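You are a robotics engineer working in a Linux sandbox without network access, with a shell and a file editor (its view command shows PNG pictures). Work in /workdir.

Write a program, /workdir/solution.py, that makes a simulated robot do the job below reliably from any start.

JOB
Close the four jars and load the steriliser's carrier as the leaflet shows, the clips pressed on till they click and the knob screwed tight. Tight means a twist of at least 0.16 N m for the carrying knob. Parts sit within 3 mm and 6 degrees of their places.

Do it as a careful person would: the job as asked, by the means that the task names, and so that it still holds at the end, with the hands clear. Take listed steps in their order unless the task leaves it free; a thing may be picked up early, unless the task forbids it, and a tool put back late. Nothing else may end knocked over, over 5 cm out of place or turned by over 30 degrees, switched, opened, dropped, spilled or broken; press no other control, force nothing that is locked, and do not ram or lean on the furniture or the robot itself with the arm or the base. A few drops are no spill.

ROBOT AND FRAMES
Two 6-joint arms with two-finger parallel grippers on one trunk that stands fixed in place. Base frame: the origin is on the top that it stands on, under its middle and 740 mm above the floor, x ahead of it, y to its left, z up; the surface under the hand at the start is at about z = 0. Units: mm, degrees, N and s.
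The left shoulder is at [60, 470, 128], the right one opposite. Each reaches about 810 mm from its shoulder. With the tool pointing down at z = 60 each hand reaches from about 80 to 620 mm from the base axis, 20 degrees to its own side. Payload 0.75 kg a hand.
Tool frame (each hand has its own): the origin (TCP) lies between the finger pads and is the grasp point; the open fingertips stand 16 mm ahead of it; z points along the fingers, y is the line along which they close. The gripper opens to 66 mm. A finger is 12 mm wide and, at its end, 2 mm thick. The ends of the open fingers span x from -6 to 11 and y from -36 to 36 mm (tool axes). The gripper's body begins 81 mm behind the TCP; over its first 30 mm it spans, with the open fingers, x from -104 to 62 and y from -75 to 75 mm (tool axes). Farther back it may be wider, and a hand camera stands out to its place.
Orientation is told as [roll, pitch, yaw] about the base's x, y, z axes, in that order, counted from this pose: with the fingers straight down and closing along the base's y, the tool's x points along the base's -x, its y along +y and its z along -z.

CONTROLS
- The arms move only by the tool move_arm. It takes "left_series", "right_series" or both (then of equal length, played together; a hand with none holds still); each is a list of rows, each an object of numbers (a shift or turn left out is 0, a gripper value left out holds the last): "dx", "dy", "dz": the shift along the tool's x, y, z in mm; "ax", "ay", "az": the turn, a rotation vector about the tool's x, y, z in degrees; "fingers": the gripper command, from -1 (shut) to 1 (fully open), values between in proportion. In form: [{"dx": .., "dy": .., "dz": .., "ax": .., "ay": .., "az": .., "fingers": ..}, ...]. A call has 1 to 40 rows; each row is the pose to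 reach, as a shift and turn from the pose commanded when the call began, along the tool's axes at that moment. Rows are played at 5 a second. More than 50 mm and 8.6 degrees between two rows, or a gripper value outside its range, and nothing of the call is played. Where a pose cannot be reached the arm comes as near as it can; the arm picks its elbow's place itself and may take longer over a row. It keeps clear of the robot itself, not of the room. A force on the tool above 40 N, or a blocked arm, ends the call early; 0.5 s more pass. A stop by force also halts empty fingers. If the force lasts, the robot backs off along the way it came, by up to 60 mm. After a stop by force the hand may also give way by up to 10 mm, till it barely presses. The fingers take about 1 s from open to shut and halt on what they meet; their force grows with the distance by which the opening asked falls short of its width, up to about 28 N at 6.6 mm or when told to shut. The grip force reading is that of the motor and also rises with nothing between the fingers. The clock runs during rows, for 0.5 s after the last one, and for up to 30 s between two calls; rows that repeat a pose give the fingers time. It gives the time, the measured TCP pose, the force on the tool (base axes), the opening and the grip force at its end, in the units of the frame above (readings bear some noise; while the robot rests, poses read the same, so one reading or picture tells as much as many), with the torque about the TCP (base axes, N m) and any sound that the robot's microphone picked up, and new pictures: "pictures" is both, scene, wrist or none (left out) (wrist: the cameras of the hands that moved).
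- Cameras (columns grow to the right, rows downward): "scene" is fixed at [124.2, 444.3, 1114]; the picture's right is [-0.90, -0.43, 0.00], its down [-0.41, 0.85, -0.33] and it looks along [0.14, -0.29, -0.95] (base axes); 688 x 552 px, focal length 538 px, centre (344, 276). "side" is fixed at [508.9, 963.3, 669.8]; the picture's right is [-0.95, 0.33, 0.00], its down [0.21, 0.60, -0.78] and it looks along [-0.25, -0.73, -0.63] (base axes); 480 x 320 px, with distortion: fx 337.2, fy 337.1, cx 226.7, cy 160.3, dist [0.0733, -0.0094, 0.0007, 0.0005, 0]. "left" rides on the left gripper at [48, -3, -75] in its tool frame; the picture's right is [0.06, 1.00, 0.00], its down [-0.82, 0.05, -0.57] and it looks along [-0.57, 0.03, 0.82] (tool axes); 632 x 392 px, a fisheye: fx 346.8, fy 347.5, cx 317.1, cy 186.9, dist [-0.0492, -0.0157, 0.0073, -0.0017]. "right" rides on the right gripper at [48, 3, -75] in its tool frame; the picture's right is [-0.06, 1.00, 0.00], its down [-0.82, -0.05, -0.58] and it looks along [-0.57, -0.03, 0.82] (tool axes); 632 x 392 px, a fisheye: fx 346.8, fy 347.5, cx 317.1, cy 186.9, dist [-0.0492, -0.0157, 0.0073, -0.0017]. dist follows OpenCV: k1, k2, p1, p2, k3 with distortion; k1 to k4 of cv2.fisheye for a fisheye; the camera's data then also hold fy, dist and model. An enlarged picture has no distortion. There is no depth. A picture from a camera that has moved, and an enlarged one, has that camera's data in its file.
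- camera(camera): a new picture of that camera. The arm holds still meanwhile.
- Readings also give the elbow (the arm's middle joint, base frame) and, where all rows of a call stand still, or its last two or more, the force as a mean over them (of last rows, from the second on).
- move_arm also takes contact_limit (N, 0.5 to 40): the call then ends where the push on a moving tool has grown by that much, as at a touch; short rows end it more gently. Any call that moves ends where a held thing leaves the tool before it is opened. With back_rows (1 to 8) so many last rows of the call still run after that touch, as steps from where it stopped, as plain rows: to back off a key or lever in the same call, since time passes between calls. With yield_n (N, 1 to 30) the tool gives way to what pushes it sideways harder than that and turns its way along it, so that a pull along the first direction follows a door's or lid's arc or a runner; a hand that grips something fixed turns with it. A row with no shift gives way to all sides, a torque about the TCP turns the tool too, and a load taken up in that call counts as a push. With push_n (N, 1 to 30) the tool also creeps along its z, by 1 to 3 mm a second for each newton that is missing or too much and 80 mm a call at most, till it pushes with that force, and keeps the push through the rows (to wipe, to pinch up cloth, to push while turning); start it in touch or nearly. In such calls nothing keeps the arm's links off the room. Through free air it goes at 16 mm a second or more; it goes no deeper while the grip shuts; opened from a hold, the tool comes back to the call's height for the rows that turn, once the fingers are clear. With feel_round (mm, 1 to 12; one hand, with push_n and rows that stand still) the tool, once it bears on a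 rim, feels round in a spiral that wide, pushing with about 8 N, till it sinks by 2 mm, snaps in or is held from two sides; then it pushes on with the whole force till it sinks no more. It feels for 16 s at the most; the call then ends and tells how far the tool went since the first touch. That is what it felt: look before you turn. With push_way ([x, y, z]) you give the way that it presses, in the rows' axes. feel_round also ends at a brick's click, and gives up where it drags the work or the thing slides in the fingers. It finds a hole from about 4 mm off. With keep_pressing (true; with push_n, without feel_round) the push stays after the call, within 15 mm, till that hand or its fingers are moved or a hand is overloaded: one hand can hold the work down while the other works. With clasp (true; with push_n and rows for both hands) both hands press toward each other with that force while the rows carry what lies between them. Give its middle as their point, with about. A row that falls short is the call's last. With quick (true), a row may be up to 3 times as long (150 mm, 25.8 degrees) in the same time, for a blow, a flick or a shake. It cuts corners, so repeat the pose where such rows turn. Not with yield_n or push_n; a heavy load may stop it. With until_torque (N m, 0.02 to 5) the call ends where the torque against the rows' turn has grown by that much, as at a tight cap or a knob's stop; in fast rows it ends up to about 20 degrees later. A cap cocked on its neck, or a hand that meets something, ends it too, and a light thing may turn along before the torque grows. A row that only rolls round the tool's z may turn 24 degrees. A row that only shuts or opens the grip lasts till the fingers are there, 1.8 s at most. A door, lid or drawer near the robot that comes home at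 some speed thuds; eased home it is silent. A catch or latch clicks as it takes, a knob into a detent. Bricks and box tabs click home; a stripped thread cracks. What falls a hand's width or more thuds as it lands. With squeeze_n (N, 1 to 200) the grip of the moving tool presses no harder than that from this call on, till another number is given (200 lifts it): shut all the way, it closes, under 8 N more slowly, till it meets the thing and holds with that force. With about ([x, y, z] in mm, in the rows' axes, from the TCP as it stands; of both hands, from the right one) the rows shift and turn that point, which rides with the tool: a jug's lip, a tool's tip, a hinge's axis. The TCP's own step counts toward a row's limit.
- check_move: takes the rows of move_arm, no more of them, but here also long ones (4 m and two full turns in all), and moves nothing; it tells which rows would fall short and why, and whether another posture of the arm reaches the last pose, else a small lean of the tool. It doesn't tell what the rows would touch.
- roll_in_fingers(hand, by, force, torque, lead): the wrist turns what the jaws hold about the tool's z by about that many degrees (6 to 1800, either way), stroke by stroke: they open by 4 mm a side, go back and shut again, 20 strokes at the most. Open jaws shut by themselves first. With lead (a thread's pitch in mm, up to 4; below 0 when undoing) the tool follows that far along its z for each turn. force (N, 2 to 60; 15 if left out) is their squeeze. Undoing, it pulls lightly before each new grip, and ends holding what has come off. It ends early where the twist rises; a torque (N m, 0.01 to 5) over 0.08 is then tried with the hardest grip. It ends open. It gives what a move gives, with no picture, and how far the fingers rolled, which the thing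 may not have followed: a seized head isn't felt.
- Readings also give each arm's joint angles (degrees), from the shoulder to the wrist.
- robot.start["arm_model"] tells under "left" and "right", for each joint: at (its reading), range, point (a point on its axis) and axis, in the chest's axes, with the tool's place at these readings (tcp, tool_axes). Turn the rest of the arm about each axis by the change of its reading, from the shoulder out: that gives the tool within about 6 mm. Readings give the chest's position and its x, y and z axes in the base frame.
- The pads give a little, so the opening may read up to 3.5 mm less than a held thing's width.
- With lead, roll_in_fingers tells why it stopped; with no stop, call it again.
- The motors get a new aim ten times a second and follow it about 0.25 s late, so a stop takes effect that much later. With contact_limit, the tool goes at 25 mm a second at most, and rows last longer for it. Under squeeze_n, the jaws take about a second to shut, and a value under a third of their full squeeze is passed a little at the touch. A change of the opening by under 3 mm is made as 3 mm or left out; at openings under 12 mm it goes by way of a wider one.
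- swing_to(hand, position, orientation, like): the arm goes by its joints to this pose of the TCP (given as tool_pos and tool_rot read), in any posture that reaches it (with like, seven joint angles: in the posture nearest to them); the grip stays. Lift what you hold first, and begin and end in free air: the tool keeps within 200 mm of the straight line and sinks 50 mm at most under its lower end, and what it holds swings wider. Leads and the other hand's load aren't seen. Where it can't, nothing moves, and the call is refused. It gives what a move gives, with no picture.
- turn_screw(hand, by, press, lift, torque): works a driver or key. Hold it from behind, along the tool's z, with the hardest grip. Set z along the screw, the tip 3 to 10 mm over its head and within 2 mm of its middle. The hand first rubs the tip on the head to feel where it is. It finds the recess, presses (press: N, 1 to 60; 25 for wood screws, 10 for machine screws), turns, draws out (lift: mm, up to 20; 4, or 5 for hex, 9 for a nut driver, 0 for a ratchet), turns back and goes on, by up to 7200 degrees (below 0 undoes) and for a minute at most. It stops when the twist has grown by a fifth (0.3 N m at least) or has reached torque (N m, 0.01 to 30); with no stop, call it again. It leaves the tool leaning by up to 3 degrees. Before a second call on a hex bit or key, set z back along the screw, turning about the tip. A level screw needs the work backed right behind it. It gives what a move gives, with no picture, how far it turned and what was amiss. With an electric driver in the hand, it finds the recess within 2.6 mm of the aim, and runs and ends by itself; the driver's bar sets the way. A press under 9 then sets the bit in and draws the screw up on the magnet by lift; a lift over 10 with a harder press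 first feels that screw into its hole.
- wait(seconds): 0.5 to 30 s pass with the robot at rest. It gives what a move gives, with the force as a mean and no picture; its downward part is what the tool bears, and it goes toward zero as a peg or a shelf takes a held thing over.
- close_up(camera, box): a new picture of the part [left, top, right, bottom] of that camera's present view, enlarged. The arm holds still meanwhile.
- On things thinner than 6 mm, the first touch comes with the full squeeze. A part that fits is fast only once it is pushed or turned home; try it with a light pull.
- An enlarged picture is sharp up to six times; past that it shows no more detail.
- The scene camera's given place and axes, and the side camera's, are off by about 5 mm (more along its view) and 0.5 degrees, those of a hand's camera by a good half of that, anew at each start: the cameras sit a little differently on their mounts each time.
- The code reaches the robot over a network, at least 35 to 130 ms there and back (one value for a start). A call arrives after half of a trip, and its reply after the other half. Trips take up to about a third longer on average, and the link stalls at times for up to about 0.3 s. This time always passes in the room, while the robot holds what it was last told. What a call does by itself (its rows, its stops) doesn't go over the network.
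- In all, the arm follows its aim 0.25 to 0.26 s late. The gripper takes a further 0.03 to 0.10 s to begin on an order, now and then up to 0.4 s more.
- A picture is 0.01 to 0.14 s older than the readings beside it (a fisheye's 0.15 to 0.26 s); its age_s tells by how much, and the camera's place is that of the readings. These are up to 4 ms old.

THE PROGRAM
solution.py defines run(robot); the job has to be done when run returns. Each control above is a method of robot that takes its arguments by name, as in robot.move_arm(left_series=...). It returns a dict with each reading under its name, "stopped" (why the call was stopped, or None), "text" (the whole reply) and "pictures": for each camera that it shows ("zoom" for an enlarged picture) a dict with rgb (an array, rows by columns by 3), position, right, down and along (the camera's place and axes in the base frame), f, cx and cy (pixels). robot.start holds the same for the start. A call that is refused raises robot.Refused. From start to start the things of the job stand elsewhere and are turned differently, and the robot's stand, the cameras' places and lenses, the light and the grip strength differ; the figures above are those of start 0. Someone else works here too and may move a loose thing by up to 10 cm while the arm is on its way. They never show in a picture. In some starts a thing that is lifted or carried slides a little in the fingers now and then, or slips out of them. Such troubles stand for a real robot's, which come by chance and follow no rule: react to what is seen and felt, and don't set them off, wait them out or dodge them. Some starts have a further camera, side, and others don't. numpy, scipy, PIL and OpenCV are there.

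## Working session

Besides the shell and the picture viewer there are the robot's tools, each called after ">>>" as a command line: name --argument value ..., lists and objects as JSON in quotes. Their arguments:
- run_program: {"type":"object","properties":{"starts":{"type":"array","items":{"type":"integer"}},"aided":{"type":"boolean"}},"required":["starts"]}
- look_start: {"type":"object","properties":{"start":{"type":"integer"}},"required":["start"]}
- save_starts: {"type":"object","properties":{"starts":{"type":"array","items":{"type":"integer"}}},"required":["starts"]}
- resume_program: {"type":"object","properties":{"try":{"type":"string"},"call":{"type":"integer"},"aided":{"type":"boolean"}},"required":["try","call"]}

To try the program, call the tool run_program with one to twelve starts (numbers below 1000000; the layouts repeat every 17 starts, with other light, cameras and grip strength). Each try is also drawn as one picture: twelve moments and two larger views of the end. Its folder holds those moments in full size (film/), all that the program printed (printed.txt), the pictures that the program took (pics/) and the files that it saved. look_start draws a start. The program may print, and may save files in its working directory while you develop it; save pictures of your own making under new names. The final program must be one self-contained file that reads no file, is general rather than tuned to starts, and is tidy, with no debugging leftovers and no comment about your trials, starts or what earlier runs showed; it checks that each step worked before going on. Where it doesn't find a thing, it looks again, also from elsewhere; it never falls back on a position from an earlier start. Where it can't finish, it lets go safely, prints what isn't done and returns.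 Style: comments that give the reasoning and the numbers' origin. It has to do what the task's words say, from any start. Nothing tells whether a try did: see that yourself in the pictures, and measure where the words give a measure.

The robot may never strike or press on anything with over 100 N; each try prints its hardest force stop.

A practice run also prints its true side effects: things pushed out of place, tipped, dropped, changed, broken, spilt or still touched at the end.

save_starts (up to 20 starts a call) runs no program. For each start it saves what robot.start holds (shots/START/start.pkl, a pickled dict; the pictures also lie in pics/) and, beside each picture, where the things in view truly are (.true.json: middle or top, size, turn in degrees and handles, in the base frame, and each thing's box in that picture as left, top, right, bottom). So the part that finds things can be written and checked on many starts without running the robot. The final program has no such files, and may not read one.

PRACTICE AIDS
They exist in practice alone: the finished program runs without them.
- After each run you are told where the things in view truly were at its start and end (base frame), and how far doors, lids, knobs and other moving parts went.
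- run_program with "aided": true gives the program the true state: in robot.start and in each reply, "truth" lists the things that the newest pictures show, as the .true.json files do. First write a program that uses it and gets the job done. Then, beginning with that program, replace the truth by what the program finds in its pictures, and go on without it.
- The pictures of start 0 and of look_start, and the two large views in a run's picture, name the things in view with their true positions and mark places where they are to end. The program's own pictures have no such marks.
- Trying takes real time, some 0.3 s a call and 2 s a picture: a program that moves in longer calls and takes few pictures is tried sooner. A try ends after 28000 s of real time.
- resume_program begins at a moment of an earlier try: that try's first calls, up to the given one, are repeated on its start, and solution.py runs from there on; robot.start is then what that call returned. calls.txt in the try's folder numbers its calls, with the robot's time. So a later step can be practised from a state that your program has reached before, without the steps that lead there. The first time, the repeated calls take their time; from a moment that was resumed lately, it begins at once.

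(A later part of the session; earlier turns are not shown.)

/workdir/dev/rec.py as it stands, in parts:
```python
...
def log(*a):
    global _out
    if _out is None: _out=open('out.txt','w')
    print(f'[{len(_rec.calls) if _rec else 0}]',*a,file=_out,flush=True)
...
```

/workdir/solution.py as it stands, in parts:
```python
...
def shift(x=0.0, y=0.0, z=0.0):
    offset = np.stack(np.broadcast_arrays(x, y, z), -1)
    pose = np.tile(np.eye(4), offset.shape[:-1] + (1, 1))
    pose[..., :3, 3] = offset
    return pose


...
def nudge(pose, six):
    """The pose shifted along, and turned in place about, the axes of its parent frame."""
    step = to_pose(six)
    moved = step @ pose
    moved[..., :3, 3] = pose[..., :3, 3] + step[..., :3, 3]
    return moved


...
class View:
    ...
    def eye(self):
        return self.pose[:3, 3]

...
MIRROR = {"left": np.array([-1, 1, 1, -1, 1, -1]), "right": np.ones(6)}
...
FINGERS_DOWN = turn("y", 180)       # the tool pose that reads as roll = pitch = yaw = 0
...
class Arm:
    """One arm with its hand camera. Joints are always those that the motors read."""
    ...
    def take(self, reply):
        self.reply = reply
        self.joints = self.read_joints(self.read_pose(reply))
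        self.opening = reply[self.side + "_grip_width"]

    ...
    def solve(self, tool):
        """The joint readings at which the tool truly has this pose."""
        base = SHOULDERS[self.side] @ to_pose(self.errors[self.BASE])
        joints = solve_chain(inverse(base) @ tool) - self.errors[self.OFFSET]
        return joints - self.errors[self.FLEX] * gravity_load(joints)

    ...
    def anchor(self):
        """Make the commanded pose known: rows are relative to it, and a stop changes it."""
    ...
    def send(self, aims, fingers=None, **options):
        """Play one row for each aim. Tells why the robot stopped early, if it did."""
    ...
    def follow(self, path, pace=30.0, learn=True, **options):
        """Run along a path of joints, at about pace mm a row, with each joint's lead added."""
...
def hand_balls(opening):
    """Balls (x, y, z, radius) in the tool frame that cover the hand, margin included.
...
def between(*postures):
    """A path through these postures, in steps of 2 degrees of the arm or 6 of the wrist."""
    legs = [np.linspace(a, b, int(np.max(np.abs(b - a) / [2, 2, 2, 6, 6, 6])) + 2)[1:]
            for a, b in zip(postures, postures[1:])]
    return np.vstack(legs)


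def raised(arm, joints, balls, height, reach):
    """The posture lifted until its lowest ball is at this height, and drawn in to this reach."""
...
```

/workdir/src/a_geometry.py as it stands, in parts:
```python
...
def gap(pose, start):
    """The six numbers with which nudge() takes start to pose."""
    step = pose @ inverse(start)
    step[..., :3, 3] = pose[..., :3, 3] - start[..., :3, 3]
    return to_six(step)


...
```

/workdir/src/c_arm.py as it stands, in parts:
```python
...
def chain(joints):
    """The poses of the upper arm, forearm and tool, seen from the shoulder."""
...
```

```bash
cd /workdir; sed -i '/matplotlib/d;/^fig/,$d' dev/t8.py; cat >> dev/t8.py <<'E'
for r in rows: print(r[:6][np.abs(r[:6]).argmax()].round(2),r[6:12],r[12:])
E
python3 dev/t8.py runs/010_start11 52 | sed 's/  */ /g'; python3 dev/t8.py runs/008_start11 27| sed 's/  */ /g'
```

```text
-0.0 [ 0.2 0.5 0.5 -0.3 0.5 0.3] [-0.85 -0.76 -2.79 -0.08 -2.01 -0.02]
0.12 [ 0.2 0.5 0.5 -0.3 0.4 0.3] [-0.53 -1.19 -2.81 0.06 -1.85 -0. ]
0.24 [ 0.2 0.5 0.5 -0.3 0.3 0.3] [-0.16 -0.02 -1.19 0.1 -1.16 0.01]
0.36 [ 0.2 0.5 0.5 -0.2 0.3 0.3] [-0.31 0.46 0.01 -0.07 -0.42 -0.03]
0.48 [ 0.2 0.5 0.5 -0.2 0.3 0.3] [-0.34 -0.52 -1.68 0.02 -1.13 -0.05]
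0.6 [ 0.2 0.5 0.5 -0.2 0.3 0.6] [-0.27 -0.32 -1.81 0.11 -1.37 0.01]
0.72 [ 0.1 0.5 0.4 -0.2 0.3 0.6] [-0.04 -0.31 -1.72 0.2 -1.33 0.02]
0.84 [ 0.1 0.5 0.4 -0.2 0.3 0.6] [-0.47 -0.5 -1.54 -0.02 -1.05 0. ]
0.96 [ 0.1 0.5 0.4 -0.2 0.3 0.6] [-0.27 -0.09 -1.37 0.06 -1.16 0.02]
1.08 [0. 0.5 0.4 0. 0.3 0.7] [ 0.09 0.02 -1.34 0.24 -1.14 0. ]
1.2 [0. 0.6 0.4 0. 0.3 0.8] [-0.24 -0.15 -0.7 0.02 -0.67 -0. ]
1.32 [0. 0.6 0.4 0. 0.3 0.8] [-0.05 0.37 -0.31 0.09 -0.62 0.02]
1.44 [0. 0.6 0.4 0.1 0.2 1. ] [-0.16 0.83 1.64 -0.17 0.76 0.02]
1.56 [ 0. 0.6 0.4 -0.2 0.2 1.4] [ 0.07 0.45 0.64 -0.09 0.12 0. ]
1.44 [ 0. 0.6 0.4 -0.2 0.2 1.4] [ 0.05 0.73 0.73 -0.08 0.05 0.02]
1.32 [ 0. 0.6 0.4 -0.2 0.2 1.4] [ 0.35 0.44 0.58 0.04 0.09 -0.02]
1.2 [ 0. 0.6 0.4 -0.2 0.2 1.4] [ 0.12 1. 0.96 -0.09 0.1 0.03]
1.08 [ 0. 0.6 0.4 -0.2 0.2 1.1] [-0.36 -0.17 -1.54 -0.09 -1.02 -0.01]
0.96 [ 0. 0.6 0.4 -0.2 0.2 1.1] [-0.24 -0.36 -2.04 0. -1.35 -0.02]
0.84 [ 0. 0.6 0.4 -0.2 0.2 1.1] [-0.37 -0.93 -1.88 -0.07 -0.93 -0.04]
0.72 [ 0. 0.6 0.4 -0.2 0.2 1.1] [-0.52 -0.5 -1.68 -0.16 -0.97 -0.03]
0.6 [ 0. 0.6 0.4 -0.2 0.3 0.8] [-0.6 -0.23 -1.97 -0.15 -1.38 -0.02]
0.48 [ 0. 0.6 0.4 -0.2 0.3 0.8] [-0.04 -1.18 -2.25 0.14 -1.1 -0. ]
0.36 [ 0. 0.6 0.3 -0.2 0.3 0.8] [-0.2 -0.8 -2.03 0.04 -1.11 0.01]
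-0.0 [ 0. 0.6 0.3 -0.2 0. 0.5] [ 0.4 0.66 1.57 -0.04 0.81 -0.05]
0.12 [ 0. 0.6 0.3 -0.3 0. 0.4] [ 0.05 0.09 -0.23 -0.05 -0.08 -0.07]
0.24 [ 0. 0.6 0.3 -0.3 0. 0.4] [ 0.35 0.61 1.76 -0.05 1.25 -0.01]
0.36 [ 0. 0.6 0.5 -0.3 0. 0.4] [ 0.16 0.91 2.3 -0.19 1.3 -0. ]
0.48 [ 0. 0.6 0.6 -0.3 0.6 0.4] [-0.26 -0.64 -2.5 0.07 -1.59 0.03]
0.6 [ 0. 0.6 0.5 -0.3 0.6 0.3] [-0.14 -0.4 -0.77 -0.06 -0.27 -0.05]
0.72 [ 0. 0.6 0.5 -0.3 0.6 0.3] [ 0.11 -0.54 -0.97 0.1 -0.37 -0.04]
0.84 [ 0. 0.6 0.5 -0.3 0.6 0.3] [-0.16 -0.56 -0.82 -0.05 -0.24 -0.03]
0.96 [ 0. 0.6 0.5 -0.3 0.6 0.3] [ 0.2 -0.27 -0.52 0.07 -0.14 -0.04]
1.08 [ 0.1 0.6 0.5 -0.3 0.6 0.3] [0.45 0.43 1.05 0.05 0.75 0.01]
1.2 [ 0.1 0.6 0.4 -0.3 1.3 0.3] [-0.13 -0.84 -2.27 0.11 -1.29 0.01]
1.32 [ 0.1 0.6 0.4 -0.3 1.3 0.3] [-0.25 -0.95 -2.19 0.04 -1.15 -0.02]
1.44 [ 0.1 0.6 0.4 -0.3 1.3 0.3] [ 0.53 0.5 0.51 0.17 0.14 -0.02]
1.56 [ 0.1 0.6 0.4 -0.3 1.3 0.3] [ 0.11 0.81 0.89 -0.08 0.29 -0. ]
1.44 [ 0.1 0.6 0.4 -0.3 1.3 0.3] [-0.03 0.33 0.55 -0.1 0.29 0.02]
1.32 [ 0.1 0.6 0.4 -0.3 1.3 0.3] [0.16 0.24 0.42 0.01 0.22 0.01]
1.2 [ 0.1 0.6 0.4 -0.3 1.3 0.3] [-0.15 -0.6 -1.4 0. -0.82 0.01]
1.08 [ 0.1 0.6 0.4 -0.3 1.3 0.3] [-0.06 -0.35 -1.5 0.07 -1.04 0.02]
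0.96 [ 0.1 0.6 0.4 -0.3 1.3 0.3] [-0.12 -0.55 -1.45 0.01 -0.9 0. ]
0.84 [ 0.1 0.6 0.4 0. 1. -0.1] [-0.19 0.59 0.98 -0.11 0.33 -0.02]
0.72 [ 0.1 0.6 0.4 0. 1. -0.1] [ 0.12 0.09 -0.14 0.11 -0.31 0.01]
0.6 [ 0.1 0.7 0.4 0. 1. -0.1] [-0.09 0.57 0.15 0.02 -0.27 -0.01]
0.48 [ 0.1 0.7 0.4 -0.1 0.7 -0.1] [ 0.04 0.49 0.65 -0.14 0.1 -0.02]
0.36 [ 0.1 0.7 0.4 -0.1 0.7 -0.1] [ 0.18 -0.6 -1.25 0.15 -0.69 0.03]
-0.0 [ 0.1 0.7 0.4 0. 0.5 -0.1] [-0.54 0.16 -0.25 -0.19 -0.44 0.03]
3.0 [2.9 2.9 3.7 2.7 2.3 2.7] [0.22 1.11 1.12 0.05 0.51 0.02]
-0.0 [ 0.2 0.5 0.5 -0.3 0.5 0.3] [-0.85 -0.76 -2.79 -0.08 -2.01 -0.02]
3.0 [ 2.8 0.5 0.6 0. -0.1 0. ] [-0.24 0.79 1.58 -0.16 0.73 -0.01]
2.5 [ 2.8 0.5 0.7 -0.1 -0.2 -0.1] [ 0.21 0.33 0.4 -0. 0.13 0.01]
2.0 [ 2.3 0.5 0.7 -0.2 -0.2 -0.1] [-0.12 0.53 0.85 -0.13 0.48 -0.03]
1.6 [ 1.9 0.5 0.7 -0.2 -0.2 -0.1] [-0.42 0.49 0.07 -0.26 -0.17 0. ]
1.2 [ 1.3 0.5 0.7 -0.1 -0.2 -0.1] [-0.3 0.94 1.15 -0.16 0.4 0.01]
0.9 [ 1.2 0.5 0.7 -0.2 -0.2 0. ] [-0.15 -0.78 -1.69 0. -0.83 -0.01]
0.6 [ 0.8 0.5 0.7 -0.2 -0.1 -0.1] [-0.42 -0.41 -1.11 -0.12 -0.55 -0.05]
0.4 [ 0.5 0.5 0.7 -0.1 -0.1 0. ] [-0.24 -0.18 -0.92 0.07 -0.54 0.05]
0.2 [ 0.2 0.5 0.7 0. -0.1 0. ] [-0.52 -0.57 -1.5 -0.02 -0.76 -0.02]
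0.1 [ 0.1 0.5 0.7 0. -0.1 -0.1] [-0.24 -0.16 -0.6 0.01 -0.38 -0.02]
-0.0 [ 0.1 0.5 0.7 0. -0.1 -0.1] [-0.03 0. -0.7 0.09 -0.54 -0.04]
-0.1 [ 0. 0.5 0.7 -0.1 -0.1 0.1] [-0.13 -0.08 -0.59 -0.08 -0.47 -0.01]
-0.2 [ 0. 0.5 0.7 -0.2 -0.1 0.2] [-0.17 0.15 -0.38 -0.12 -0.43 -0. ]
0.2 [ 0.1 0.5 0.7 -0.2 -0.1 0.2] [ 0.3 -1.3 -2.45 0.3 -1.2 -0. ]
0.6 [ 0.5 0.5 0.7 -0.3 -0.1 0.2] [-0.53 0.01 -0.68 -0.13 -0.52 -0. ]
1.0 [ 0.8 0.5 0.6 -0.1 -0.1 0. ] [-0.16 0.25 -0.31 -0.06 -0.29 0.02]
1.3 [ 1.2 0.6 0.6 -0.2 -0.1 0.2] [-0.07 0.1 -0.7 0.03 -0.57 -0.01]
1.6 [ 1.4 0.6 0.6 0. -0.1 0.1] [ 0.15 0.51 1.25 -0.09 0.84 0.03]
1.8 [ 1.7 0.6 0.6 -0.1 -0.1 0.1] [ 0.02 0.54 1.31 -0.17 0.8 0.01]
1.9 [ 1.8 0.6 0.6 -0.2 0.1 0.1] [-0.24 -0.96 -2.02 0. -0.99 -0.01]
2.0 [ 1.9 0.6 0.6 -0.2 0.1 0.1] [ 0.4 -0.11 -0.43 0.15 -0.21 0. ]
2.1 [ 2. 0.6 0.6 -0.2 0.1 0.1] [-0.64 -0.92 -2.43 -0.13 -1.41 0.06]
-0.0 [ 0. 0.5 0.6 0. 0.2 -0.1] [-0.16 -1.34 -2.59 0.24 -1.29 -0.01]
-0.0 [ 0. 0.5 0.7 -0.2 0. -0.1] [ 0.44 0.48 1.28 0.02 0.67 -0.02]
```

```bash
cd /workdir; python3 - <<'E'
import pickle,numpy as np
for run,n in(('009',22),('010',16)):
    st,calls,_=pickle.load(open(f'runs/{run}_start11/rec.pkl','rb'))
    for n,k,r in calls[2:n]:
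        print(n,r['t'],r['right_tool_pos'],r['right_tool_rot'],r['right_wrist_force'],r['right_wrist_torque'],r['left_wrist_force'],[l for l in r['text'].split('\n') if not l.startswith(('left','right_','chest','t:'))])
E
```

```text
move_arm 4.2 [459.4, -287.8, 290.7] [13.4, -8.3, 0.0] [-8.8, -3.4, -6.8] [-0.13, 0.14, -0.01] [2.8, -0.2, 2.5] ["right joints allow a turn about the tool's z of: [150.0, -190.0]"]
wait 5.3 [459.7, -287.4, 290.8] [13.4, -8.3, 0.0] [-8.5, -2.9, -4.7] [-0.13, 0.15, 0.01] [2.3, -0.1, 1.2] []
wait 6.3 [459.8, -287.3, 291.0] [13.4, -8.4, 0.0] [-7.8, -3.0, -4.3] [-0.14, 0.09, 0.0] [2.4, -0.5, 0.9] []
wait 7.4 [460.0, -287.3, 291.1] [13.5, -8.4, 0.0] [-7.2, -3.4, -4.7] [-0.12, 0.07, -0.04] [2.8, -0.9, 1.5] []
wait 8.5 [460.1, -287.3, 291.2] [13.5, -8.4, -0.1] [-7.6, -2.0, -3.1] [-0.1, 0.09, -0.04] [2.9, 0.0, 2.9] []
wait 9.5 [460.2, -287.3, 291.3] [13.5, -8.4, -0.1] [-7.2, -1.8, -2.9] [-0.11, 0.1, -0.01] [1.8, 0.6, 1.7] []
wait 10.6 [460.3, -287.5, 291.4] [13.5, -8.5, -0.1] [-6.1, -1.4, -3.6] [-0.13, 0.07, 0.0] [2.1, -0.5, 1.4] []
wait 16.1 [460.8, -287.4, 291.6] [13.5, -8.5, -0.1] [-4.7, -0.7, -2.7] [-0.08, 0.06, -0.03] [1.4, -0.4, 0.2] []
wait 21.7 [461.0, -287.1, 291.8] [13.6, -8.5, -0.1] [-3.2, -0.8, -1.7] [-0.03, 0.03, 0.03] [1.9, -0.3, 0.0] []
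wait 27.2 [461.2, -287.0, 291.7] [13.6, -8.6, -0.1] [-1.7, -0.8, -1.1] [-0.03, 0.05, -0.01] [1.0, -1.1, 0.5] []
move_arm 28.0 [461.2, -287.0, 291.7] [13.6, -8.6, -0.1] [-2.1, -1.5, -1.3] [-0.07, 0.02, 0.01] [0.4, -0.2, 0.4] ["right joints allow a turn about the tool's z of: [150.0, -190.0]"]
move_arm 28.7 [461.3, -287.0, 291.7] [13.6, -8.6, -0.1] [-2.0, -1.6, -0.6] [-0.03, 0.02, -0.03] [0.3, -0.8, 0.1] ["right joints allow a turn about the tool's z of: [150.0, -190.0]"]
move_arm 29.5 [461.3, -287.0, 291.7] [13.6, -8.6, -0.1] [-1.8, -1.3, -0.4] [-0.05, 0.03, 0.0] [0.6, -0.3, 1.4] ["right joints allow a turn about the tool's z of: [150.0, -190.0]"]
move_arm 30.2 [461.3, -287.0, 291.7] [13.6, -8.6, -0.1] [-2.7, -1.7, -1.1] [-0.04, 0.0, 0.01] [1.0, -0.4, 0.5] ["right joints allow a turn about the tool's z of: [150.0, -190.0]"]
move_arm 31.0 [461.3, -287.0, 291.6] [13.6, -8.6, -0.1] [-2.2, -1.0, -1.4] [-0.05, 0.01, -0.02] [0.6, -0.1, 0.1] ["right joints allow a turn about the tool's z of: [150.0, -190.0]"]
move_arm 31.7 [461.4, -287.0, 291.6] [13.6, -8.6, -0.1] [-2.2, -1.2, -1.1] [-0.09, 0.03, 0.01] [1.5, -0.1, 1.0] ["right joints allow a turn about the tool's z of: [150.0, -190.0]"]
move_arm 32.5 [461.4, -287.0, 291.6] [13.6, -8.6, -0.1] [-2.4, 0.7, -0.1] [-0.05, 0.03, 0.01] [1.1, -0.2, -0.7] ["right joints allow a turn about the tool's z of: [150.0, -190.0]"]
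move_arm 33.2 [461.4, -287.0, 291.6] [13.6, -8.6, -0.1] [-2.1, -0.9, -1.0] [-0.04, -0.01, 0.0] [0.2, 0.0, 1.5] ["right joints allow a turn about the tool's z of: [150.0, -190.0]"]
move_arm 35.8 [461.5, -287.0, 291.6] [13.6, -8.6, -0.1] [-1.4, -0.6, -1.2] [-0.04, 0.03, -0.04] [1.3, -0.6, -0.2] ["right joints allow a turn about the tool's z of: [150.0, -190.0]"]
move_arm 38.4 [461.5, -287.0, 291.5] [13.6, -8.5, -0.1] [-1.7, -0.3, -0.5] [-0.04, 0.01, 0.03] [0.3, -0.6, 0.0] ["right joints allow a turn about the tool's z of: [150.0, -190.0]"]
move_arm 4.2 [459.7, -287.4, 291.3] [13.5, -8.5, 0.0] [-8.7, -1.8, -4.8] [-0.11, 0.05, -0.02] [2.8, -0.2, 2.5] ["right joints allow a turn about the tool's z of: [150.0, -190.0]"]
move_arm 5.0 [459.8, -287.4, 291.4] [13.5, -8.5, 0.0] [-7.2, -2.0, -5.1] [-0.13, 0.13, 0.01] [3.0, -0.5, 1.7] ["right joints allow a turn about the tool's z of: [150.0, -190.0]"]
move_arm 5.7 [460.4, -287.0, 291.6] [13.5, -8.6, -0.1] [-4.2, -1.6, -1.2] [-0.17, 0.18, 0.03] [3.6, -0.2, 1.9] ["right joints allow a turn about the tool's z of: [150.0, -190.0]"]
move_arm 6.5 [460.6, -287.0, 291.6] [13.5, -8.6, -0.1] [-1.3, 0.2, 1.2] [-0.18, 0.2, -0.01] [2.1, 0.2, 2.8] ["right joints allow a turn about the tool's z of: [150.0, -190.0]"]
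move_arm 7.2 [460.6, -287.0, 291.6] [13.5, -8.6, -0.1] [-5.0, -1.3, -3.1] [-0.04, -0.02, -0.06] [1.6, 0.1, 1.3] ["right joints allow a turn about the tool's z of: [150.0, -190.0]"]
move_arm 8.0 [460.6, -286.7, 291.7] [13.6, -8.5, -0.4] [-5.9, -2.0, -3.0] [-0.09, -0.01, -0.01] [2.8, -0.3, 2.1] ["right joints allow a turn about the tool's z of: [150.0, -190.0]"]
move_arm 8.8 [460.6, -286.7, 291.7] [13.7, -8.5, -0.4] [-5.4, -2.4, -2.8] [-0.09, 0.02, 0.01] [1.4, 0.0, 2.3] ["right joints allow a turn about the tool's z of: [150.0, -190.0]"]
move_arm 9.6 [460.7, -286.7, 291.7] [13.7, -8.5, -0.4] [-4.6, -0.9, -2.8] [-0.07, 0.0, -0.01] [1.5, 0.0, 2.3] ["right joints allow a turn about the tool's z of: [150.0, -190.0]"]
move_arm 10.3 [460.7, -286.7, 291.8] [13.7, -8.5, -0.4] [-4.9, -1.6, -2.0] [-0.09, 0.03, 0.01] [1.9, -0.1, 1.6] ["right joints allow a turn about the tool's z of: [150.0, -190.0]"]
move_arm 11.1 [460.8, -287.3, 291.9] [13.8, -8.5, -0.6] [-4.9, -2.4, -2.0] [-0.09, -0.04, -0.02] [1.7, -0.2, 1.2] ["right joints allow a turn about the tool's z of: [150.0, -190.0]"]
move_arm 11.8 [460.9, -287.2, 291.8] [13.8, -8.5, -0.7] [-2.1, -0.4, -0.6] [-0.16, 0.19, 0.02] [1.3, -0.2, 1.9] ["right joints allow a turn about the tool's z of: [150.0, -190.0]"]
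move_arm 12.6 [461.0, -287.2, 291.8] [13.8, -8.5, -0.7] [-2.0, -0.9, 0.5] [-0.17, 0.16, 0.04] [0.9, -0.4, 0.5] ["right joints allow a turn about the tool's z of: [150.0, -190.0]"]
move_arm 13.3 [461.2, -286.8, 291.9] [14.0, -8.5, -0.9] [3.8, 2.0, 4.0] [-0.14, 0.2, 0.05] [0.6, 0.5, 0.7] ["right joints allow a turn about the tool's z of: [150.0, -190.0]"]
move_arm 14.1 [461.5, -287.5, 291.5] [13.8, -8.4, -1.3] [1.4, 0.3, 2.1] [-0.03, 0.25, 0.06] [2.1, -0.2, 1.2] ["right joints allow a turn about the tool's z of: [150.0, -190.0]"]
```

```bash
cd /workdir; cat > dev/e5.py <<'E'
def run(robot):
    side='right'
    a=Arm(robot,side);s=1
    T0=shift(450,-300,280)@FINGERS_DOWN;q0=a.solve(T0)
    a.anchor()
    J=lambda:np.array(a.reply[side+'_joint angles'])[[0,1,3,4,5,6]]*MIRROR[side]-q0
    def show(t): log(t,J(),a.reply[side+'_wrist_force'],a.reply[side+'_wrist_torque'])
    def go(q,n=1): a.send(np.tile(q,(n,1)))
    a.follow(between(a.joints,raised(a,a.joints,hand_balls(66),260,600),q0));go(q0);a.take(robot.wait(seconds=30));show('go')
    for j,st in ((2,.2),(0,.2),(5,.08),(4,.05)):
        for d in np.r_[np.arange(1,12),np.arange(9,-1,-3)]*st: go(a.solve(nudge(T0,np.eye(6)[j]*d)),3);show(f'{j} {d:.2f}')
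    a.follow(between(a.joints,np.array([-s*30,-20,100,0,100,0.])))
E
cat src/[a-d]_*.py dev/e5.py dev/rec.py > solution.py
```

```text
(no output)
```

>>> run_program --starts '[11]'

```text
start 11: the program ran to its end; ended at 109 s after 65 calls; force stops 0; side effects: none; picture: runs/011_start11/film.png
truly, at the start (base frame, mm): jar carrier middle [390.0, -50.0, 74.0], turned -90.0 degrees; cherry jar middle [284.0, 204.0, 41.0], turned 57.0 degrees; rubber seal middle [195.0, -242.0, 18.0], turned -169.0 degrees; glass lid middle [187.0, -109.0, 9.0], turned 163.0 degrees; bean jar middle [325.0, 102.0, 41.0], turned -92.0 degrees; rubber seal middle [211.0, -325.0, 18.0], turned -169.0 degrees; glass lid middle [351.0, 435.0, 9.0], turned -137.0 degrees; mirabelle jar middle [207.0, 348.0, 41.0], turned -136.0 degrees; rubber seal middle [227.0, -407.0, 18.0], turned -169.0 degrees; glass lid middle [428.0, 152.0, 9.0], turned -131.0 degrees; damson jar middle [446.0, 255.0, 41.0], turned 152.0 degrees; rubber seal middle [243.0, -490.0, 18.0], turned -169.0 degrees; glass lid middle [159.0, 46.0, 9.0], turned 54.0 degrees; preserving thermometer middle [581.0, -211.0, 98.0], turned -120.0 degrees; spring clip middle [627.0, -89.0, 7.0], turned 13.0 degrees; spring clip middle [615.0, -319.0, 7.0], turned -162.0 degrees
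truly, at the end (base frame, mm): jar carrier middle [390.0, -50.0, 74.0], turned -90.0 degrees; cherry jar middle [284.0, 204.0, 41.0], turned 57.0 degrees; rubber seal middle [195.0, -242.0, 18.0], turned -169.0 degrees; glass lid middle [187.0, -109.0, 9.0], turned 163.0 degrees; bean jar middle [325.0, 102.0, 41.0], turned -92.0 degrees; rubber seal middle [211.0, -325.0, 18.0], turned -169.0 degrees; glass lid middle [351.0, 435.0, 9.0], turned -137.0 degrees; mirabelle jar middle [207.0, 348.0, 41.0], turned -136.0 degrees; rubber seal middle [227.0, -407.0, 18.0], turned -169.0 degrees; glass lid middle [428.0, 152.0, 9.0], turned -131.0 degrees; damson jar middle [446.0, 255.0, 41.0], turned 152.0 degrees; rubber seal middle [243.0, -490.0, 18.0], turned -169.0 degrees; glass lid middle [159.0, 46.0, 9.0], turned 54.0 degrees; preserving thermometer middle [581.0, -211.0, 98.0], turned -120.0 degrees; spring clip middle [627.0, -89.0, 7.0], turned 13.0 degrees; spring clip middle [615.0, -319.0, 7.0], turned -162.0 degrees
```

```bash
cd /workdir; cat runs/011_start11/out.txt | sed 's/  */ /g' | cut -c1-150
```

```text
[4] go [0.05 0.68 0.37 0.1 0.05 0.25] [-2.3, -0.4, 0.0] [-0.02, -0.05, -0.01]
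[5] 2 0.20 [0.05 0.68 0.37 0.1 0.05 0.25] [-1.3, -0.3, -1.1] [-0.04, -0.02, -0.04]
[6] 2 0.40 [0.05 0.68 0.37 0.1 0.05 0.25] [-1.3, -0.7, -0.4] [-0.01, -0.01, -0.01]
[7] 2 0.60 [-0.05 0.68 0.37 0.1 0.05 0.25] [-1.5, -0.8, -1.4] [0.0, -0.05, -0.04]
[8] 2 0.80 [0.05 0.68 0.37 0.1 0.05 0.25] [-0.2, 0.3, 0.0] [0.01, -0.03, 0.02]
[9] 2 1.00 [0.05 0.68 0.37 0.1 0.05 0.25] [0.1, 0.6, -0.3] [-0.02, -0.09, 0.0]
[10] 2 1.20 [0.05 0.68 0.17 0.1 0.25 0.25] [-4.5, -1.1, -3.3] [0.0, -0.05, -0.03]
[11] 2 1.40 [0.05 0.68 0.17 0.1 0.25 0.25] [-3.4, -2.8, -1.7] [0.0, -0.04, -0.02]
[12] 2 1.60 [-0.05 0.68 0.17 0.1 0.35 0.25] [-7.9, -3.6, -6.8] [0.11, -0.23, -0.02]
[13] 2 1.80 [-0.05 0.68 0.17 0.1 0.35 0.25] [-8.0, -3.1, -6.6] [0.09, -0.25, -0.05]
[14] 2 2.00 [-0.05 0.68 0.07 0.1 0.35 0.25] [-7.7, -2.0, -5.4] [0.07, -0.21, -0.02]
[15] 2 2.20 [-0.05 0.78 0.07 0.1 0.35 0.25] [-4.4, -2.3, -3.2] [0.06, -0.05, -0.02]
[16] 2 1.80 [-0.05 0.78 0.07 0.1 0.35 0.25] [-4.0, -2.1, -2.1] [-0.01, -0.06, 0.01]
[17] 2 1.20 [-0.05 0.78 0.07 0.1 0.35 0.25] [-0.7, -0.4, 0.5] [-0.06, 0.15, -0.03]
[18] 2 0.60 [-0.05 0.78 0.07 0.1 0.35 0.25] [-2.0, 0.1, 1.4] [-0.12, 0.12, 0.01]
[19] 2 0.00 [-0.05 0.78 0.07 0.1 0.15 0.25] [4.9, 0.6, 4.1] [-0.13, 0.24, -0.02]
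[20] 0 0.20 [-0.05 0.78 0.07 0.1 0.15 0.25] [2.9, 1.4, 3.8] [-0.08, 0.22, 0.0]
[21] 0 0.40 [-0.05 0.78 0.07 0.1 0.15 0.25] [3.5, 1.7, 3.1] [-0.06, 0.13, 0.0]
[22] 0 0.60 [-0.05 0.78 0.17 0.1 0.15 0.25] [3.6, 2.0, 3.6] [-0.07, 0.08, -0.02]
[23] 0 0.80 [-0.05 0.78 0.17 0.1 0.15 0.25] [3.6, 2.1, 2.8] [-0.06, 0.15, 0.01]
[24] 0 1.00 [-0.05 0.78 0.17 0.1 0.15 0.15] [-1.6, 1.0, -0.5] [-0.06, 0.08, -0.02]
[25] 0 1.20 [-0.05 0.78 0.17 0.1 0.15 0.15] [-1.1, -1.4, 0.2] [-0.06, 0.04, -0.02]
[26] 0 1.40 [-0.05 0.78 0.17 0.1 0.15 0.15] [-1.7, -0.2, 0.1] [-0.06, 0.03, -0.04]
[27] 0 1.60 [-0.05 0.78 0.17 0.1 0.15 0.15] [-0.5, -1.3, 0.1] [-0.04, 0.02, -0.01]
[28] 0 1.80 [-0.05 0.78 0.17 0.1 0.15 0.15] [-1.0, 0.1, 0.2] [-0.04, 0.05, -0.02]
[29] 0 2.00 [-0.05 0.78 0.17 0.1 0.15 0.15] [-7.3, -2.6, -4.4] [-0.02, -0.02, -0.02]
[30] 0 2.20 [-0.05 0.78 0.17 0.1 0.15 0.15] [-7.5, -2.9, -4.0] [0.0, -0.03, -0.01]
[31] 0 1.80 [-0.05 0.78 0.17 0.1 0.15 0.15] [-5.7, -2.1, -2.3] [0.01, -0.03, -0.02]
[32] 0 1.20 [-0.05 0.88 0.07 0.1 0.15 0.15] [-1.9, 0.0, -0.6] [-0.05, 0.05, -0.03]
[33] 0 0.60 [-0.05 0.88 0.07 0.1 0.15 0.15] [4.4, 2.4, 3.9] [-0.08, 0.19, 0.0]
[34] 0 0.00 [-0.05 0.88 0.17 0.1 0.15 0.15] [4.9, 1.7, 2.8] [-0.1, 0.13, 0.0]
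[35] 5 0.08 [-0.05 0.88 0.17 0.1 0.15 0.15] [3.4, 1.7, 3.9] [-0.07, 0.11, -0.02]
[36] 5 0.16 [-0.05 0.88 0.17 0.1 0.15 -0.15] [-0.2, 0.5, 0.5] [0.08, -0.05, 0.03]
[37] 5 0.24 [-0.05 0.88 0.17 0.1 0.15 -0.15] [0.4, -0.8, 0.7] [0.06, -0.03, -0.01]
[38] 5 0.32 [-0.05 0.88 0.17 0.1 0.15 -0.15] [0.8, -0.6, 0.1] [0.07, 0.0, 0.0]
[39] 5 0.40 [-0.05 0.88 0.17 0.1 0.15 -0.15] [0.0, 0.7, 0.6] [0.08, -0.04, -0.01]
[40] 5 0.48 [-0.05 0.88 0.17 0. 0.15 -0.15] [0.6, -0.1, -0.1] [0.07, -0.02, -0.02]
[41] 5 0.56 [-0.05 0.88 0.17 0. 0.15 -0.45] [0.9, 0.5, 0.6] [0.09, -0.02, 0.03]
[42] 5 0.64 [-0.05 0.88 0.17 0. 0.15 -0.45] [-0.2, -0.1, 0.1] [0.06, -0.02, 0.03]
[43] 5 0.72 [-0.05 0.88 0.17 0. 0.15 -0.45] [0.7, -0.4, 0.0] [0.09, -0.03, -0.01]
[44] 5 0.80 [-0.05 0.88 0.17 0. 0.15 -0.45] [0.4, 0.3, 0.1] [0.05, -0.03, -0.01]
[45] 5 0.88 [-0.05 0.88 0.17 -0.1 0.15 -0.75] [0.4, -0.3, 1.2] [0.1, -0.01, 0.0]
[46] 5 0.72 [-0.05 0.88 0.17 -0.1 0.15 -0.75] [0.8, 0.6, 0.1] [0.07, -0.03, -0.02]
[47] 5 0.48 [-0.05 0.88 0.17 -0.1 0.15 -0.75] [0.2, 0.1, -0.4] [0.08, 0.02, 0.03]
[48] 5 0.24 [-0.05 0.88 0.17 -0.1 0.15 -0.35] [0.6, -1.4, -0.1] [0.12, -0.04, 0.04]
[49] 5 0.00 [-0.05 0.88 0.17 -0.1 0.15 -0.35] [0.0, 0.3, 0.4] [0.1, -0.07, 0.03]
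[50] 4 0.05 [-0.05 0.88 0.27 -0.1 0.15 -0.35] [0.1, 0.6, 0.2] [0.08, 0.0, 0.0]
[51] 4 0.10 [-0.05 0.88 0.17 -0.1 0.25 -0.35] [-3.4, -1.9, -4.1] [0.17, -0.23, 0.02]
[52] 4 0.15 [ 0.05 0.88 0.17 -0.1 0.25 -0.35] [-3.2, -1.7, -2.6] [0.16, -0.21, 0.03]
[53] 4 0.20 [ 0.05 0.88 0.17 -0.1 0.25 -0.35] [1.5, 0.3, 2.2] [0.02, 0.07, 0.01]
[54] 4 0.25 [ 0.05 0.88 0.17 -0.1 0.25 -0.35] [1.1, 2.0, 1.0] [0.03, 0.07, 0.03]
[55] 4 0.30 [ 0.05 0.88 0.17 0.1 0.25 -0.25] [2.3, 0.0, 2.0] [-0.11, -0.01, -0.01]
[56] 4 0.35 [ 0.05 0.88 0.27 0.1 0.25 -0.25] [1.9, 0.5, 0.5] [-0.08, -0.03, -0.04]
[57] 4 0.40 [ 0.05 0.88 0.27 0.1 0.25 -0.25] [1.7, 0.8, 0.6] [-0.09, -0.01, -0.04]
[58] 4 0.45 [ 0.05 0.88 0.27 0.1 0.25 -0.25] [1.0, 0.7, 2.0] [-0.1, 0.02, -0.01]
[59] 4 0.50 [ 0.05 0.88 0.27 0.1 0.25 -0.25] [1.3, 0.1, 0.1] [-0.04, 0.01, -0.01]
[60] 4 0.55 [ 0.05 0.88 0.27 0.1 0.15 -0.25] [2.0, 1.1, 0.3] [-0.1, 0.03, -0.04]
[61] 4 0.45 [ 0.05 0.88 0.27 0.1 0.25 -0.25] [-1.5, -0.4, -2.3] [-0.01, -0.16, -0.02]
[62] 4 0.30 [ 0.05 0.88 0.27 0.1 0.25 -0.25] [-0.9, 0.3, -1.1] [-0.01, -0.16, -0.05]
[63] 4 0.15 [-0.05 0.88 0.27 0.2 0.25 -0.25] [3.6, 2.7, 3.6] [-0.11, 0.09, 0.01]
[64] 4 0.00 [-0.05 0.88 0.27 0.2 0.25 -0.25] [3.5, 2.0, 3.1] [-0.09, 0.09, -0.02]
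[65] real time 66 cpu 1
```

```bash
cd /workdir; cat > dev/e5.py <<'E'
def run(robot):
    side='right';rng=np.random.default_rng(int(robot.start['left_tool_pos'][0]*10))
    a=Arm(robot,side);s=1;rec=[]
    q0=np.array([20,8,68,15,85,20.])
    a.anchor()
    a.follow(between(a.joints,raised(a,a.joints,hand_balls(66),260,600),q0));a.send(q0[None])
    band=np.array([.15,.7,.45,.2,.2,.2]);q=q0.copy()
    for k in range(90):
        mode=k%3
        sg=rng.choice([-1,1],6);sg=np.where(np.abs(q-q0)>2.5,-np.sign(q-q0),sg)
        q=q+sg*rng.uniform(.3,1.0,6);aim=q+sg*band
        rows=np.linspace(a.aim,aim,4)[1:]
        if mode==0: rows=np.vstack([rows,aim])
        if mode==1: rows=np.vstack([rows[:-1],aim+[0,0,0,0,0,1.5*-sg[5]],aim])
        if mode==2: rows=np.vstack([np.linspace(a.aim,aim,9)[1:],aim])
        a.send(rows);rec.append(np.r_[mode,sg,aim,a.joints,q])
    SAVE['rec']=np.array(rec)
    a.follow(between(a.joints,np.array([-s*30,-20,100,0,100,0.])))
E
cat src/[a-d]_*.py dev/e5.py dev/rec.py > solution.py
```

```text
(no output)
```

>>> run_program --starts '[11,28,45]'

```text
start 11: the program ran to its end; ended at 162 s after 94 calls; force stops 0; side effects: none; picture: runs/012_start11/film.png
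truly, at the start (base frame, mm): jar carrier middle [390.0, -50.0, 74.0], turned -90.0 degrees; cherry jar middle [284.0, 204.0, 41.0], turned 57.0 degrees; rubber seal middle [195.0, -242.0, 18.0], turned -169.0 degrees; glass lid middle [187.0, -109.0, 9.0], turned 163.0 degrees; bean jar middle [325.0, 102.0, 41.0], turned -92.0 degrees; rubber seal middle [211.0, -325.0, 18.0], turned -169.0 degrees; glass lid middle [351.0, 435.0, 9.0], turned -137.0 degrees; mirabelle jar middle [207.0, 348.0, 41.0], turned -136.0 degrees; rubber seal middle [227.0, -407.0, 18.0], turned -169.0 degrees; glass lid middle [428.0, 152.0, 9.0], turned -131.0 degrees; damson jar middle [446.0, 255.0, 41.0], turned 152.0 degrees; rubber seal middle [243.0, -490.0, 18.0], turned -169.0 degrees; glass lid middle [159.0, 46.0, 9.0], turned 54.0 degrees; preserving thermometer middle [581.0, -211.0, 98.0], turned -120.0 degrees; spring clip middle [627.0, -89.0, 7.0], turned 13.0 degrees; spring clip middle [615.0, -319.0, 7.0], turned -162.0 degrees
truly, at the end (base frame, mm): jar carrier middle [390.0, -50.0, 74.0], turned -90.0 degrees; cherry jar middle [284.0, 204.0, 41.0], turned 57.0 degrees; rubber seal middle [195.0, -242.0, 18.0], turned -169.0 degrees; glass lid middle [187.0, -109.0, 9.0], turned 163.0 degrees; bean jar middle [325.0, 102.0, 41.0], turned -92.0 degrees; rubber seal middle [211.0, -325.0, 18.0], turned -169.0 degrees; glass lid middle [351.0, 435.0, 9.0], turned -137.0 degrees; mirabelle jar middle [207.0, 348.0, 41.0], turned -136.0 degrees; rubber seal middle [227.0, -407.0, 18.0], turned -169.0 degrees; glass lid middle [428.0, 152.0, 9.0], turned -131.0 degrees; damson jar middle [446.0, 255.0, 41.0], turned 152.0 degrees; rubber seal middle [243.0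, -490.0, 18.0], turned -169.0 degrees; glass lid middle [159.0, 46.0, 9.0], turned 54.0 degrees; preserving thermometer middle [581.0, -211.0, 98.0], turned -120.0 degrees; spring clip middle [627.0, -89.0, 7.0], turned 13.0 degrees; spring clip middle [615.0, -319.0, 7.0], turned -162.0 degrees

start 28: the program ran to its end; ended at 170 s after 94 calls; force stops 0; side effects: none; picture: runs/012_start28/film.png
truly, at the start (base frame, mm): jar carrier middle [390.0, -50.0, 74.0], turned -90.0 degrees; cherry jar middle [284.0, 204.0, 41.0], turned 57.0 degrees; rubber seal middle [195.0, -242.0, 18.0], turned -169.0 degrees; glass lid middle [187.0, -109.0, 9.0], turned 163.0 degrees; bean jar middle [325.0, 102.0, 41.0], turned -92.0 degrees; rubber seal middle [211.0, -325.0, 18.0], turned -169.0 degrees; glass lid middle [351.0, 435.0, 9.0], turned -137.0 degrees; mirabelle jar middle [207.0, 348.0, 41.0], turned -136.0 degrees; rubber seal middle [227.0, -407.0, 18.0], turned -169.0 degrees; glass lid middle [428.0, 152.0, 9.0], turned -131.0 degrees; damson jar middle [446.0, 255.0, 41.0], turned 152.0 degrees; rubber seal middle [243.0, -490.0, 18.0], turned -169.0 degrees; glass lid middle [159.0, 46.0, 9.0], turned 54.0 degrees; preserving thermometer middle [581.0, -211.0, 98.0], turned -120.0 degrees; spring clip middle [627.0, -89.0, 7.0], turned 13.0 degrees; spring clip middle [615.0, -319.0, 7.0], turned -162.0 degrees
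truly, at the end (base frame, mm): jar carrier middle [390.0, -50.0, 74.0], turned -90.0 degrees; cherry jar middle [284.0, 204.0, 41.0], turned 57.0 degrees; rubber seal middle [195.0, -242.0, 18.0], turned -169.0 degrees; glass lid middle [187.0, -109.0, 9.0], turned 163.0 degrees; bean jar middle [325.0, 102.0, 41.0], turned -92.0 degrees; rubber seal middle [211.0, -325.0, 18.0], turned -169.0 degrees; glass lid middle [351.0, 435.0, 9.0], turned -137.0 degrees; mirabelle jar middle [207.0, 348.0, 41.0], turned -136.0 degrees; rubber seal middle [227.0, -407.0, 18.0], turned -169.0 degrees; glass lid middle [428.0, 152.0, 9.0], turned -131.0 degrees; damson jar middle [446.0, 255.0, 41.0], turned 152.0 degrees; rubber seal middle [243.0, -490.0, 18.0], turned -169.0 degrees; glass lid middle [159.0, 46.0, 9.0], turned 54.0 degrees; preserving thermometer middle [581.0, -211.0, 98.0], turned -120.0 degrees; spring clip middle [627.0, -89.0, 7.0], turned 13.0 degrees; spring clip middle [615.0, -319.0, 7.0], turned -162.0 degrees

start 45: the program ran to its end; ended at 162 s after 94 calls; force stops 0; side effects: none; picture: runs/012_start45/film.png
truly, at the start (base frame, mm): jar carrier middle [390.0, -50.0, 74.0], turned -90.0 degrees; cherry jar middle [284.0, 204.0, 41.0], turned 57.0 degrees; rubber seal middle [195.0, -242.0, 18.0], turned -169.0 degrees; glass lid middle [187.0, -109.0, 9.0], turned 163.0 degrees; bean jar middle [325.0, 102.0, 41.0], turned -92.0 degrees; rubber seal middle [211.0, -325.0, 18.0], turned -169.0 degrees; glass lid middle [351.0, 435.0, 9.0], turned -137.0 degrees; mirabelle jar middle [207.0, 348.0, 41.0], turned -136.0 degrees; rubber seal middle [227.0, -407.0, 18.0], turned -169.0 degrees; glass lid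 middle [428.0, 152.0, 9.0], turned -131.0 degrees; damson jar middle [446.0, 255.0, 41.0], turned 152.0 degrees; rubber seal middle [243.0, -490.0, 18.0], turned -169.0 degrees; glass lid middle [159.0, 46.0, 9.0], turned 54.0 degrees; preserving thermometer middle [581.0, -211.0, 98.0], turned -120.0 degrees; spring clip middle [627.0, -89.0, 7.0], turned 13.0 degrees; spring clip middle [615.0, -319.0, 7.0], turned -162.0 degrees
truly, at the end (base frame, mm): jar carrier middle [390.0, -50.0, 74.0], turned -90.0 degrees; cherry jar middle [284.0, 204.0, 41.0], turned 57.0 degrees; rubber seal middle [195.0, -242.0, 18.0], turned -169.0 degrees; glass lid middle [187.0, -109.0, 9.0], turned 163.0 degrees; bean jar middle [325.0, 102.0, 41.0], turned -92.0 degrees; rubber seal middle [211.0, -325.0, 18.0], turned -169.0 degrees; glass lid middle [351.0, 435.0, 9.0], turned -137.0 degrees; mirabelle jar middle [207.0, 348.0, 41.0], turned -136.0 degrees; rubber seal middle [227.0, -407.0, 18.0], turned -169.0 degrees; glass lid middle [428.0, 152.0, 9.0], turned -131.0 degrees; damson jar middle [446.0, 255.0, 41.0], turned 152.0 degrees; rubber seal middle [243.0, -490.0, 18.0], turned -169.0 degrees; glass lid middle [159.0, 46.0, 9.0], turned 54.0 degrees; preserving thermometer middle [581.0, -211.0, 98.0], turned -120.0 degrees; spring clip middle [627.0, -89.0, 7.0], turned 13.0 degrees; spring clip middle [615.0, -319.0, 7.0], turned -162.0 degrees
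```

```bash
cd /workdir; tail -qn1 runs/012_*/out.txt; cat > dev/t9.py <<'E'
import pickle,glob,sys
exec(''.join(open(f).read() for f in sorted(glob.glob('/workdir/src/[abc]_*.py'))))
np.set_printoptions(suppress=True,precision=2,linewidth=200)
for d in sorted(glob.glob('runs/012_*')):
    R=pickle.load(open(d+'/rec.pkl','rb'))[2]['rec'];print(d)
    for m in range(3):
        r=R[R[:,0]==m];sg=r[:,1:7];y=r[:,7:13]-r[:,13:19]
        c=np.array([np.polyfit(sg[:,j],y[:,j],1) for j in range(6)]);res=y-sg*c[:,0]-c[:,1]
        e=gap(chain(r[:,13:19]+res)[2],chain(r[:,13:19])[2])
        print(m,'band',c[:,0],'sag',c[:,1],'res',res.std(0),'tcp',e.std(0))
E
python3 dev/t9.py
```

```text
[94] real time 100 cpu 1
[94] real time 104 cpu 1
[94] real time 100 cpu 1
runs/012_start11
0 band [0.11 0.64 0.37 0.19 0.17 0.21] sag [-0.05 -0.88 -0.51  0.13 -0.08 -0.08] res [0.08 0.18 0.29 0.15 0.24 0.16] tcp [0.59 0.42 1.07 0.17 0.18 0.15]
1 band [0.11 0.64 0.36 0.01 0.1  0.22] sag [-0.07 -0.87 -0.51  0.21  0.   -0.17] res [0.1  0.13 0.25 0.11 0.19 0.13] tcp [0.5  0.55 0.75 0.1  0.12 0.12]
2 band [0.15 0.68 0.26 0.12 0.13 0.12] sag [-0.03 -0.92 -0.45  0.11 -0.03 -0.13] res [0.09 0.15 0.2  0.15 0.14 0.16] tcp [0.58 0.57 1.23 0.15 0.17 0.13]
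runs/012_start28
0 band [0.13 0.63 0.29 0.14 0.2  0.15] sag [-0.05 -0.94 -0.46  0.17 -0.02 -0.05] res [0.08 0.13 0.2  0.13 0.17 0.15] tcp [0.58 0.55 0.76 0.13 0.17 0.13]
1 band [0.14 0.6  0.32 0.06 0.12 0.24] sag [-0.06 -0.94 -0.48  0.19 -0.02 -0.13] res [0.08 0.11 0.21 0.08 0.19 0.12] tcp [0.45 0.55 0.79 0.08 0.14 0.09]
2 band [0.18 0.63 0.28 0.11 0.14 0.12] sag [-0.03 -0.98 -0.41  0.14 -0.13 -0.14] res [0.08 0.15 0.17 0.14 0.19 0.16] tcp [0.5  0.45 0.95 0.13 0.22 0.13]
runs/012_start45
0 band [0.15 0.61 0.35 0.18 0.16 0.13] sag [ 0.   -0.94 -0.41  0.2  -0.11 -0.08] res [0.09 0.1  0.15 0.16 0.14 0.13] tcp [0.33 0.38 0.83 0.14 0.16 0.12]
1 band [0.13 0.6  0.34 0.09 0.11 0.19] sag [ 0.   -0.91 -0.45  0.17 -0.08 -0.05] res [0.07 0.1  0.12 0.13 0.13 0.13] tcp [0.43 0.46 0.64 0.11 0.15 0.12]
2 band [0.15 0.7  0.3  0.14 0.1  0.1 ] sag [ 0.01 -0.94 -0.38  0.18 -0.18 -0.06] res [0.08 0.09 0.17 0.17 0.17 0.18] tcp [0.49 0.39 0.81 0.15 0.14 0.15]
```

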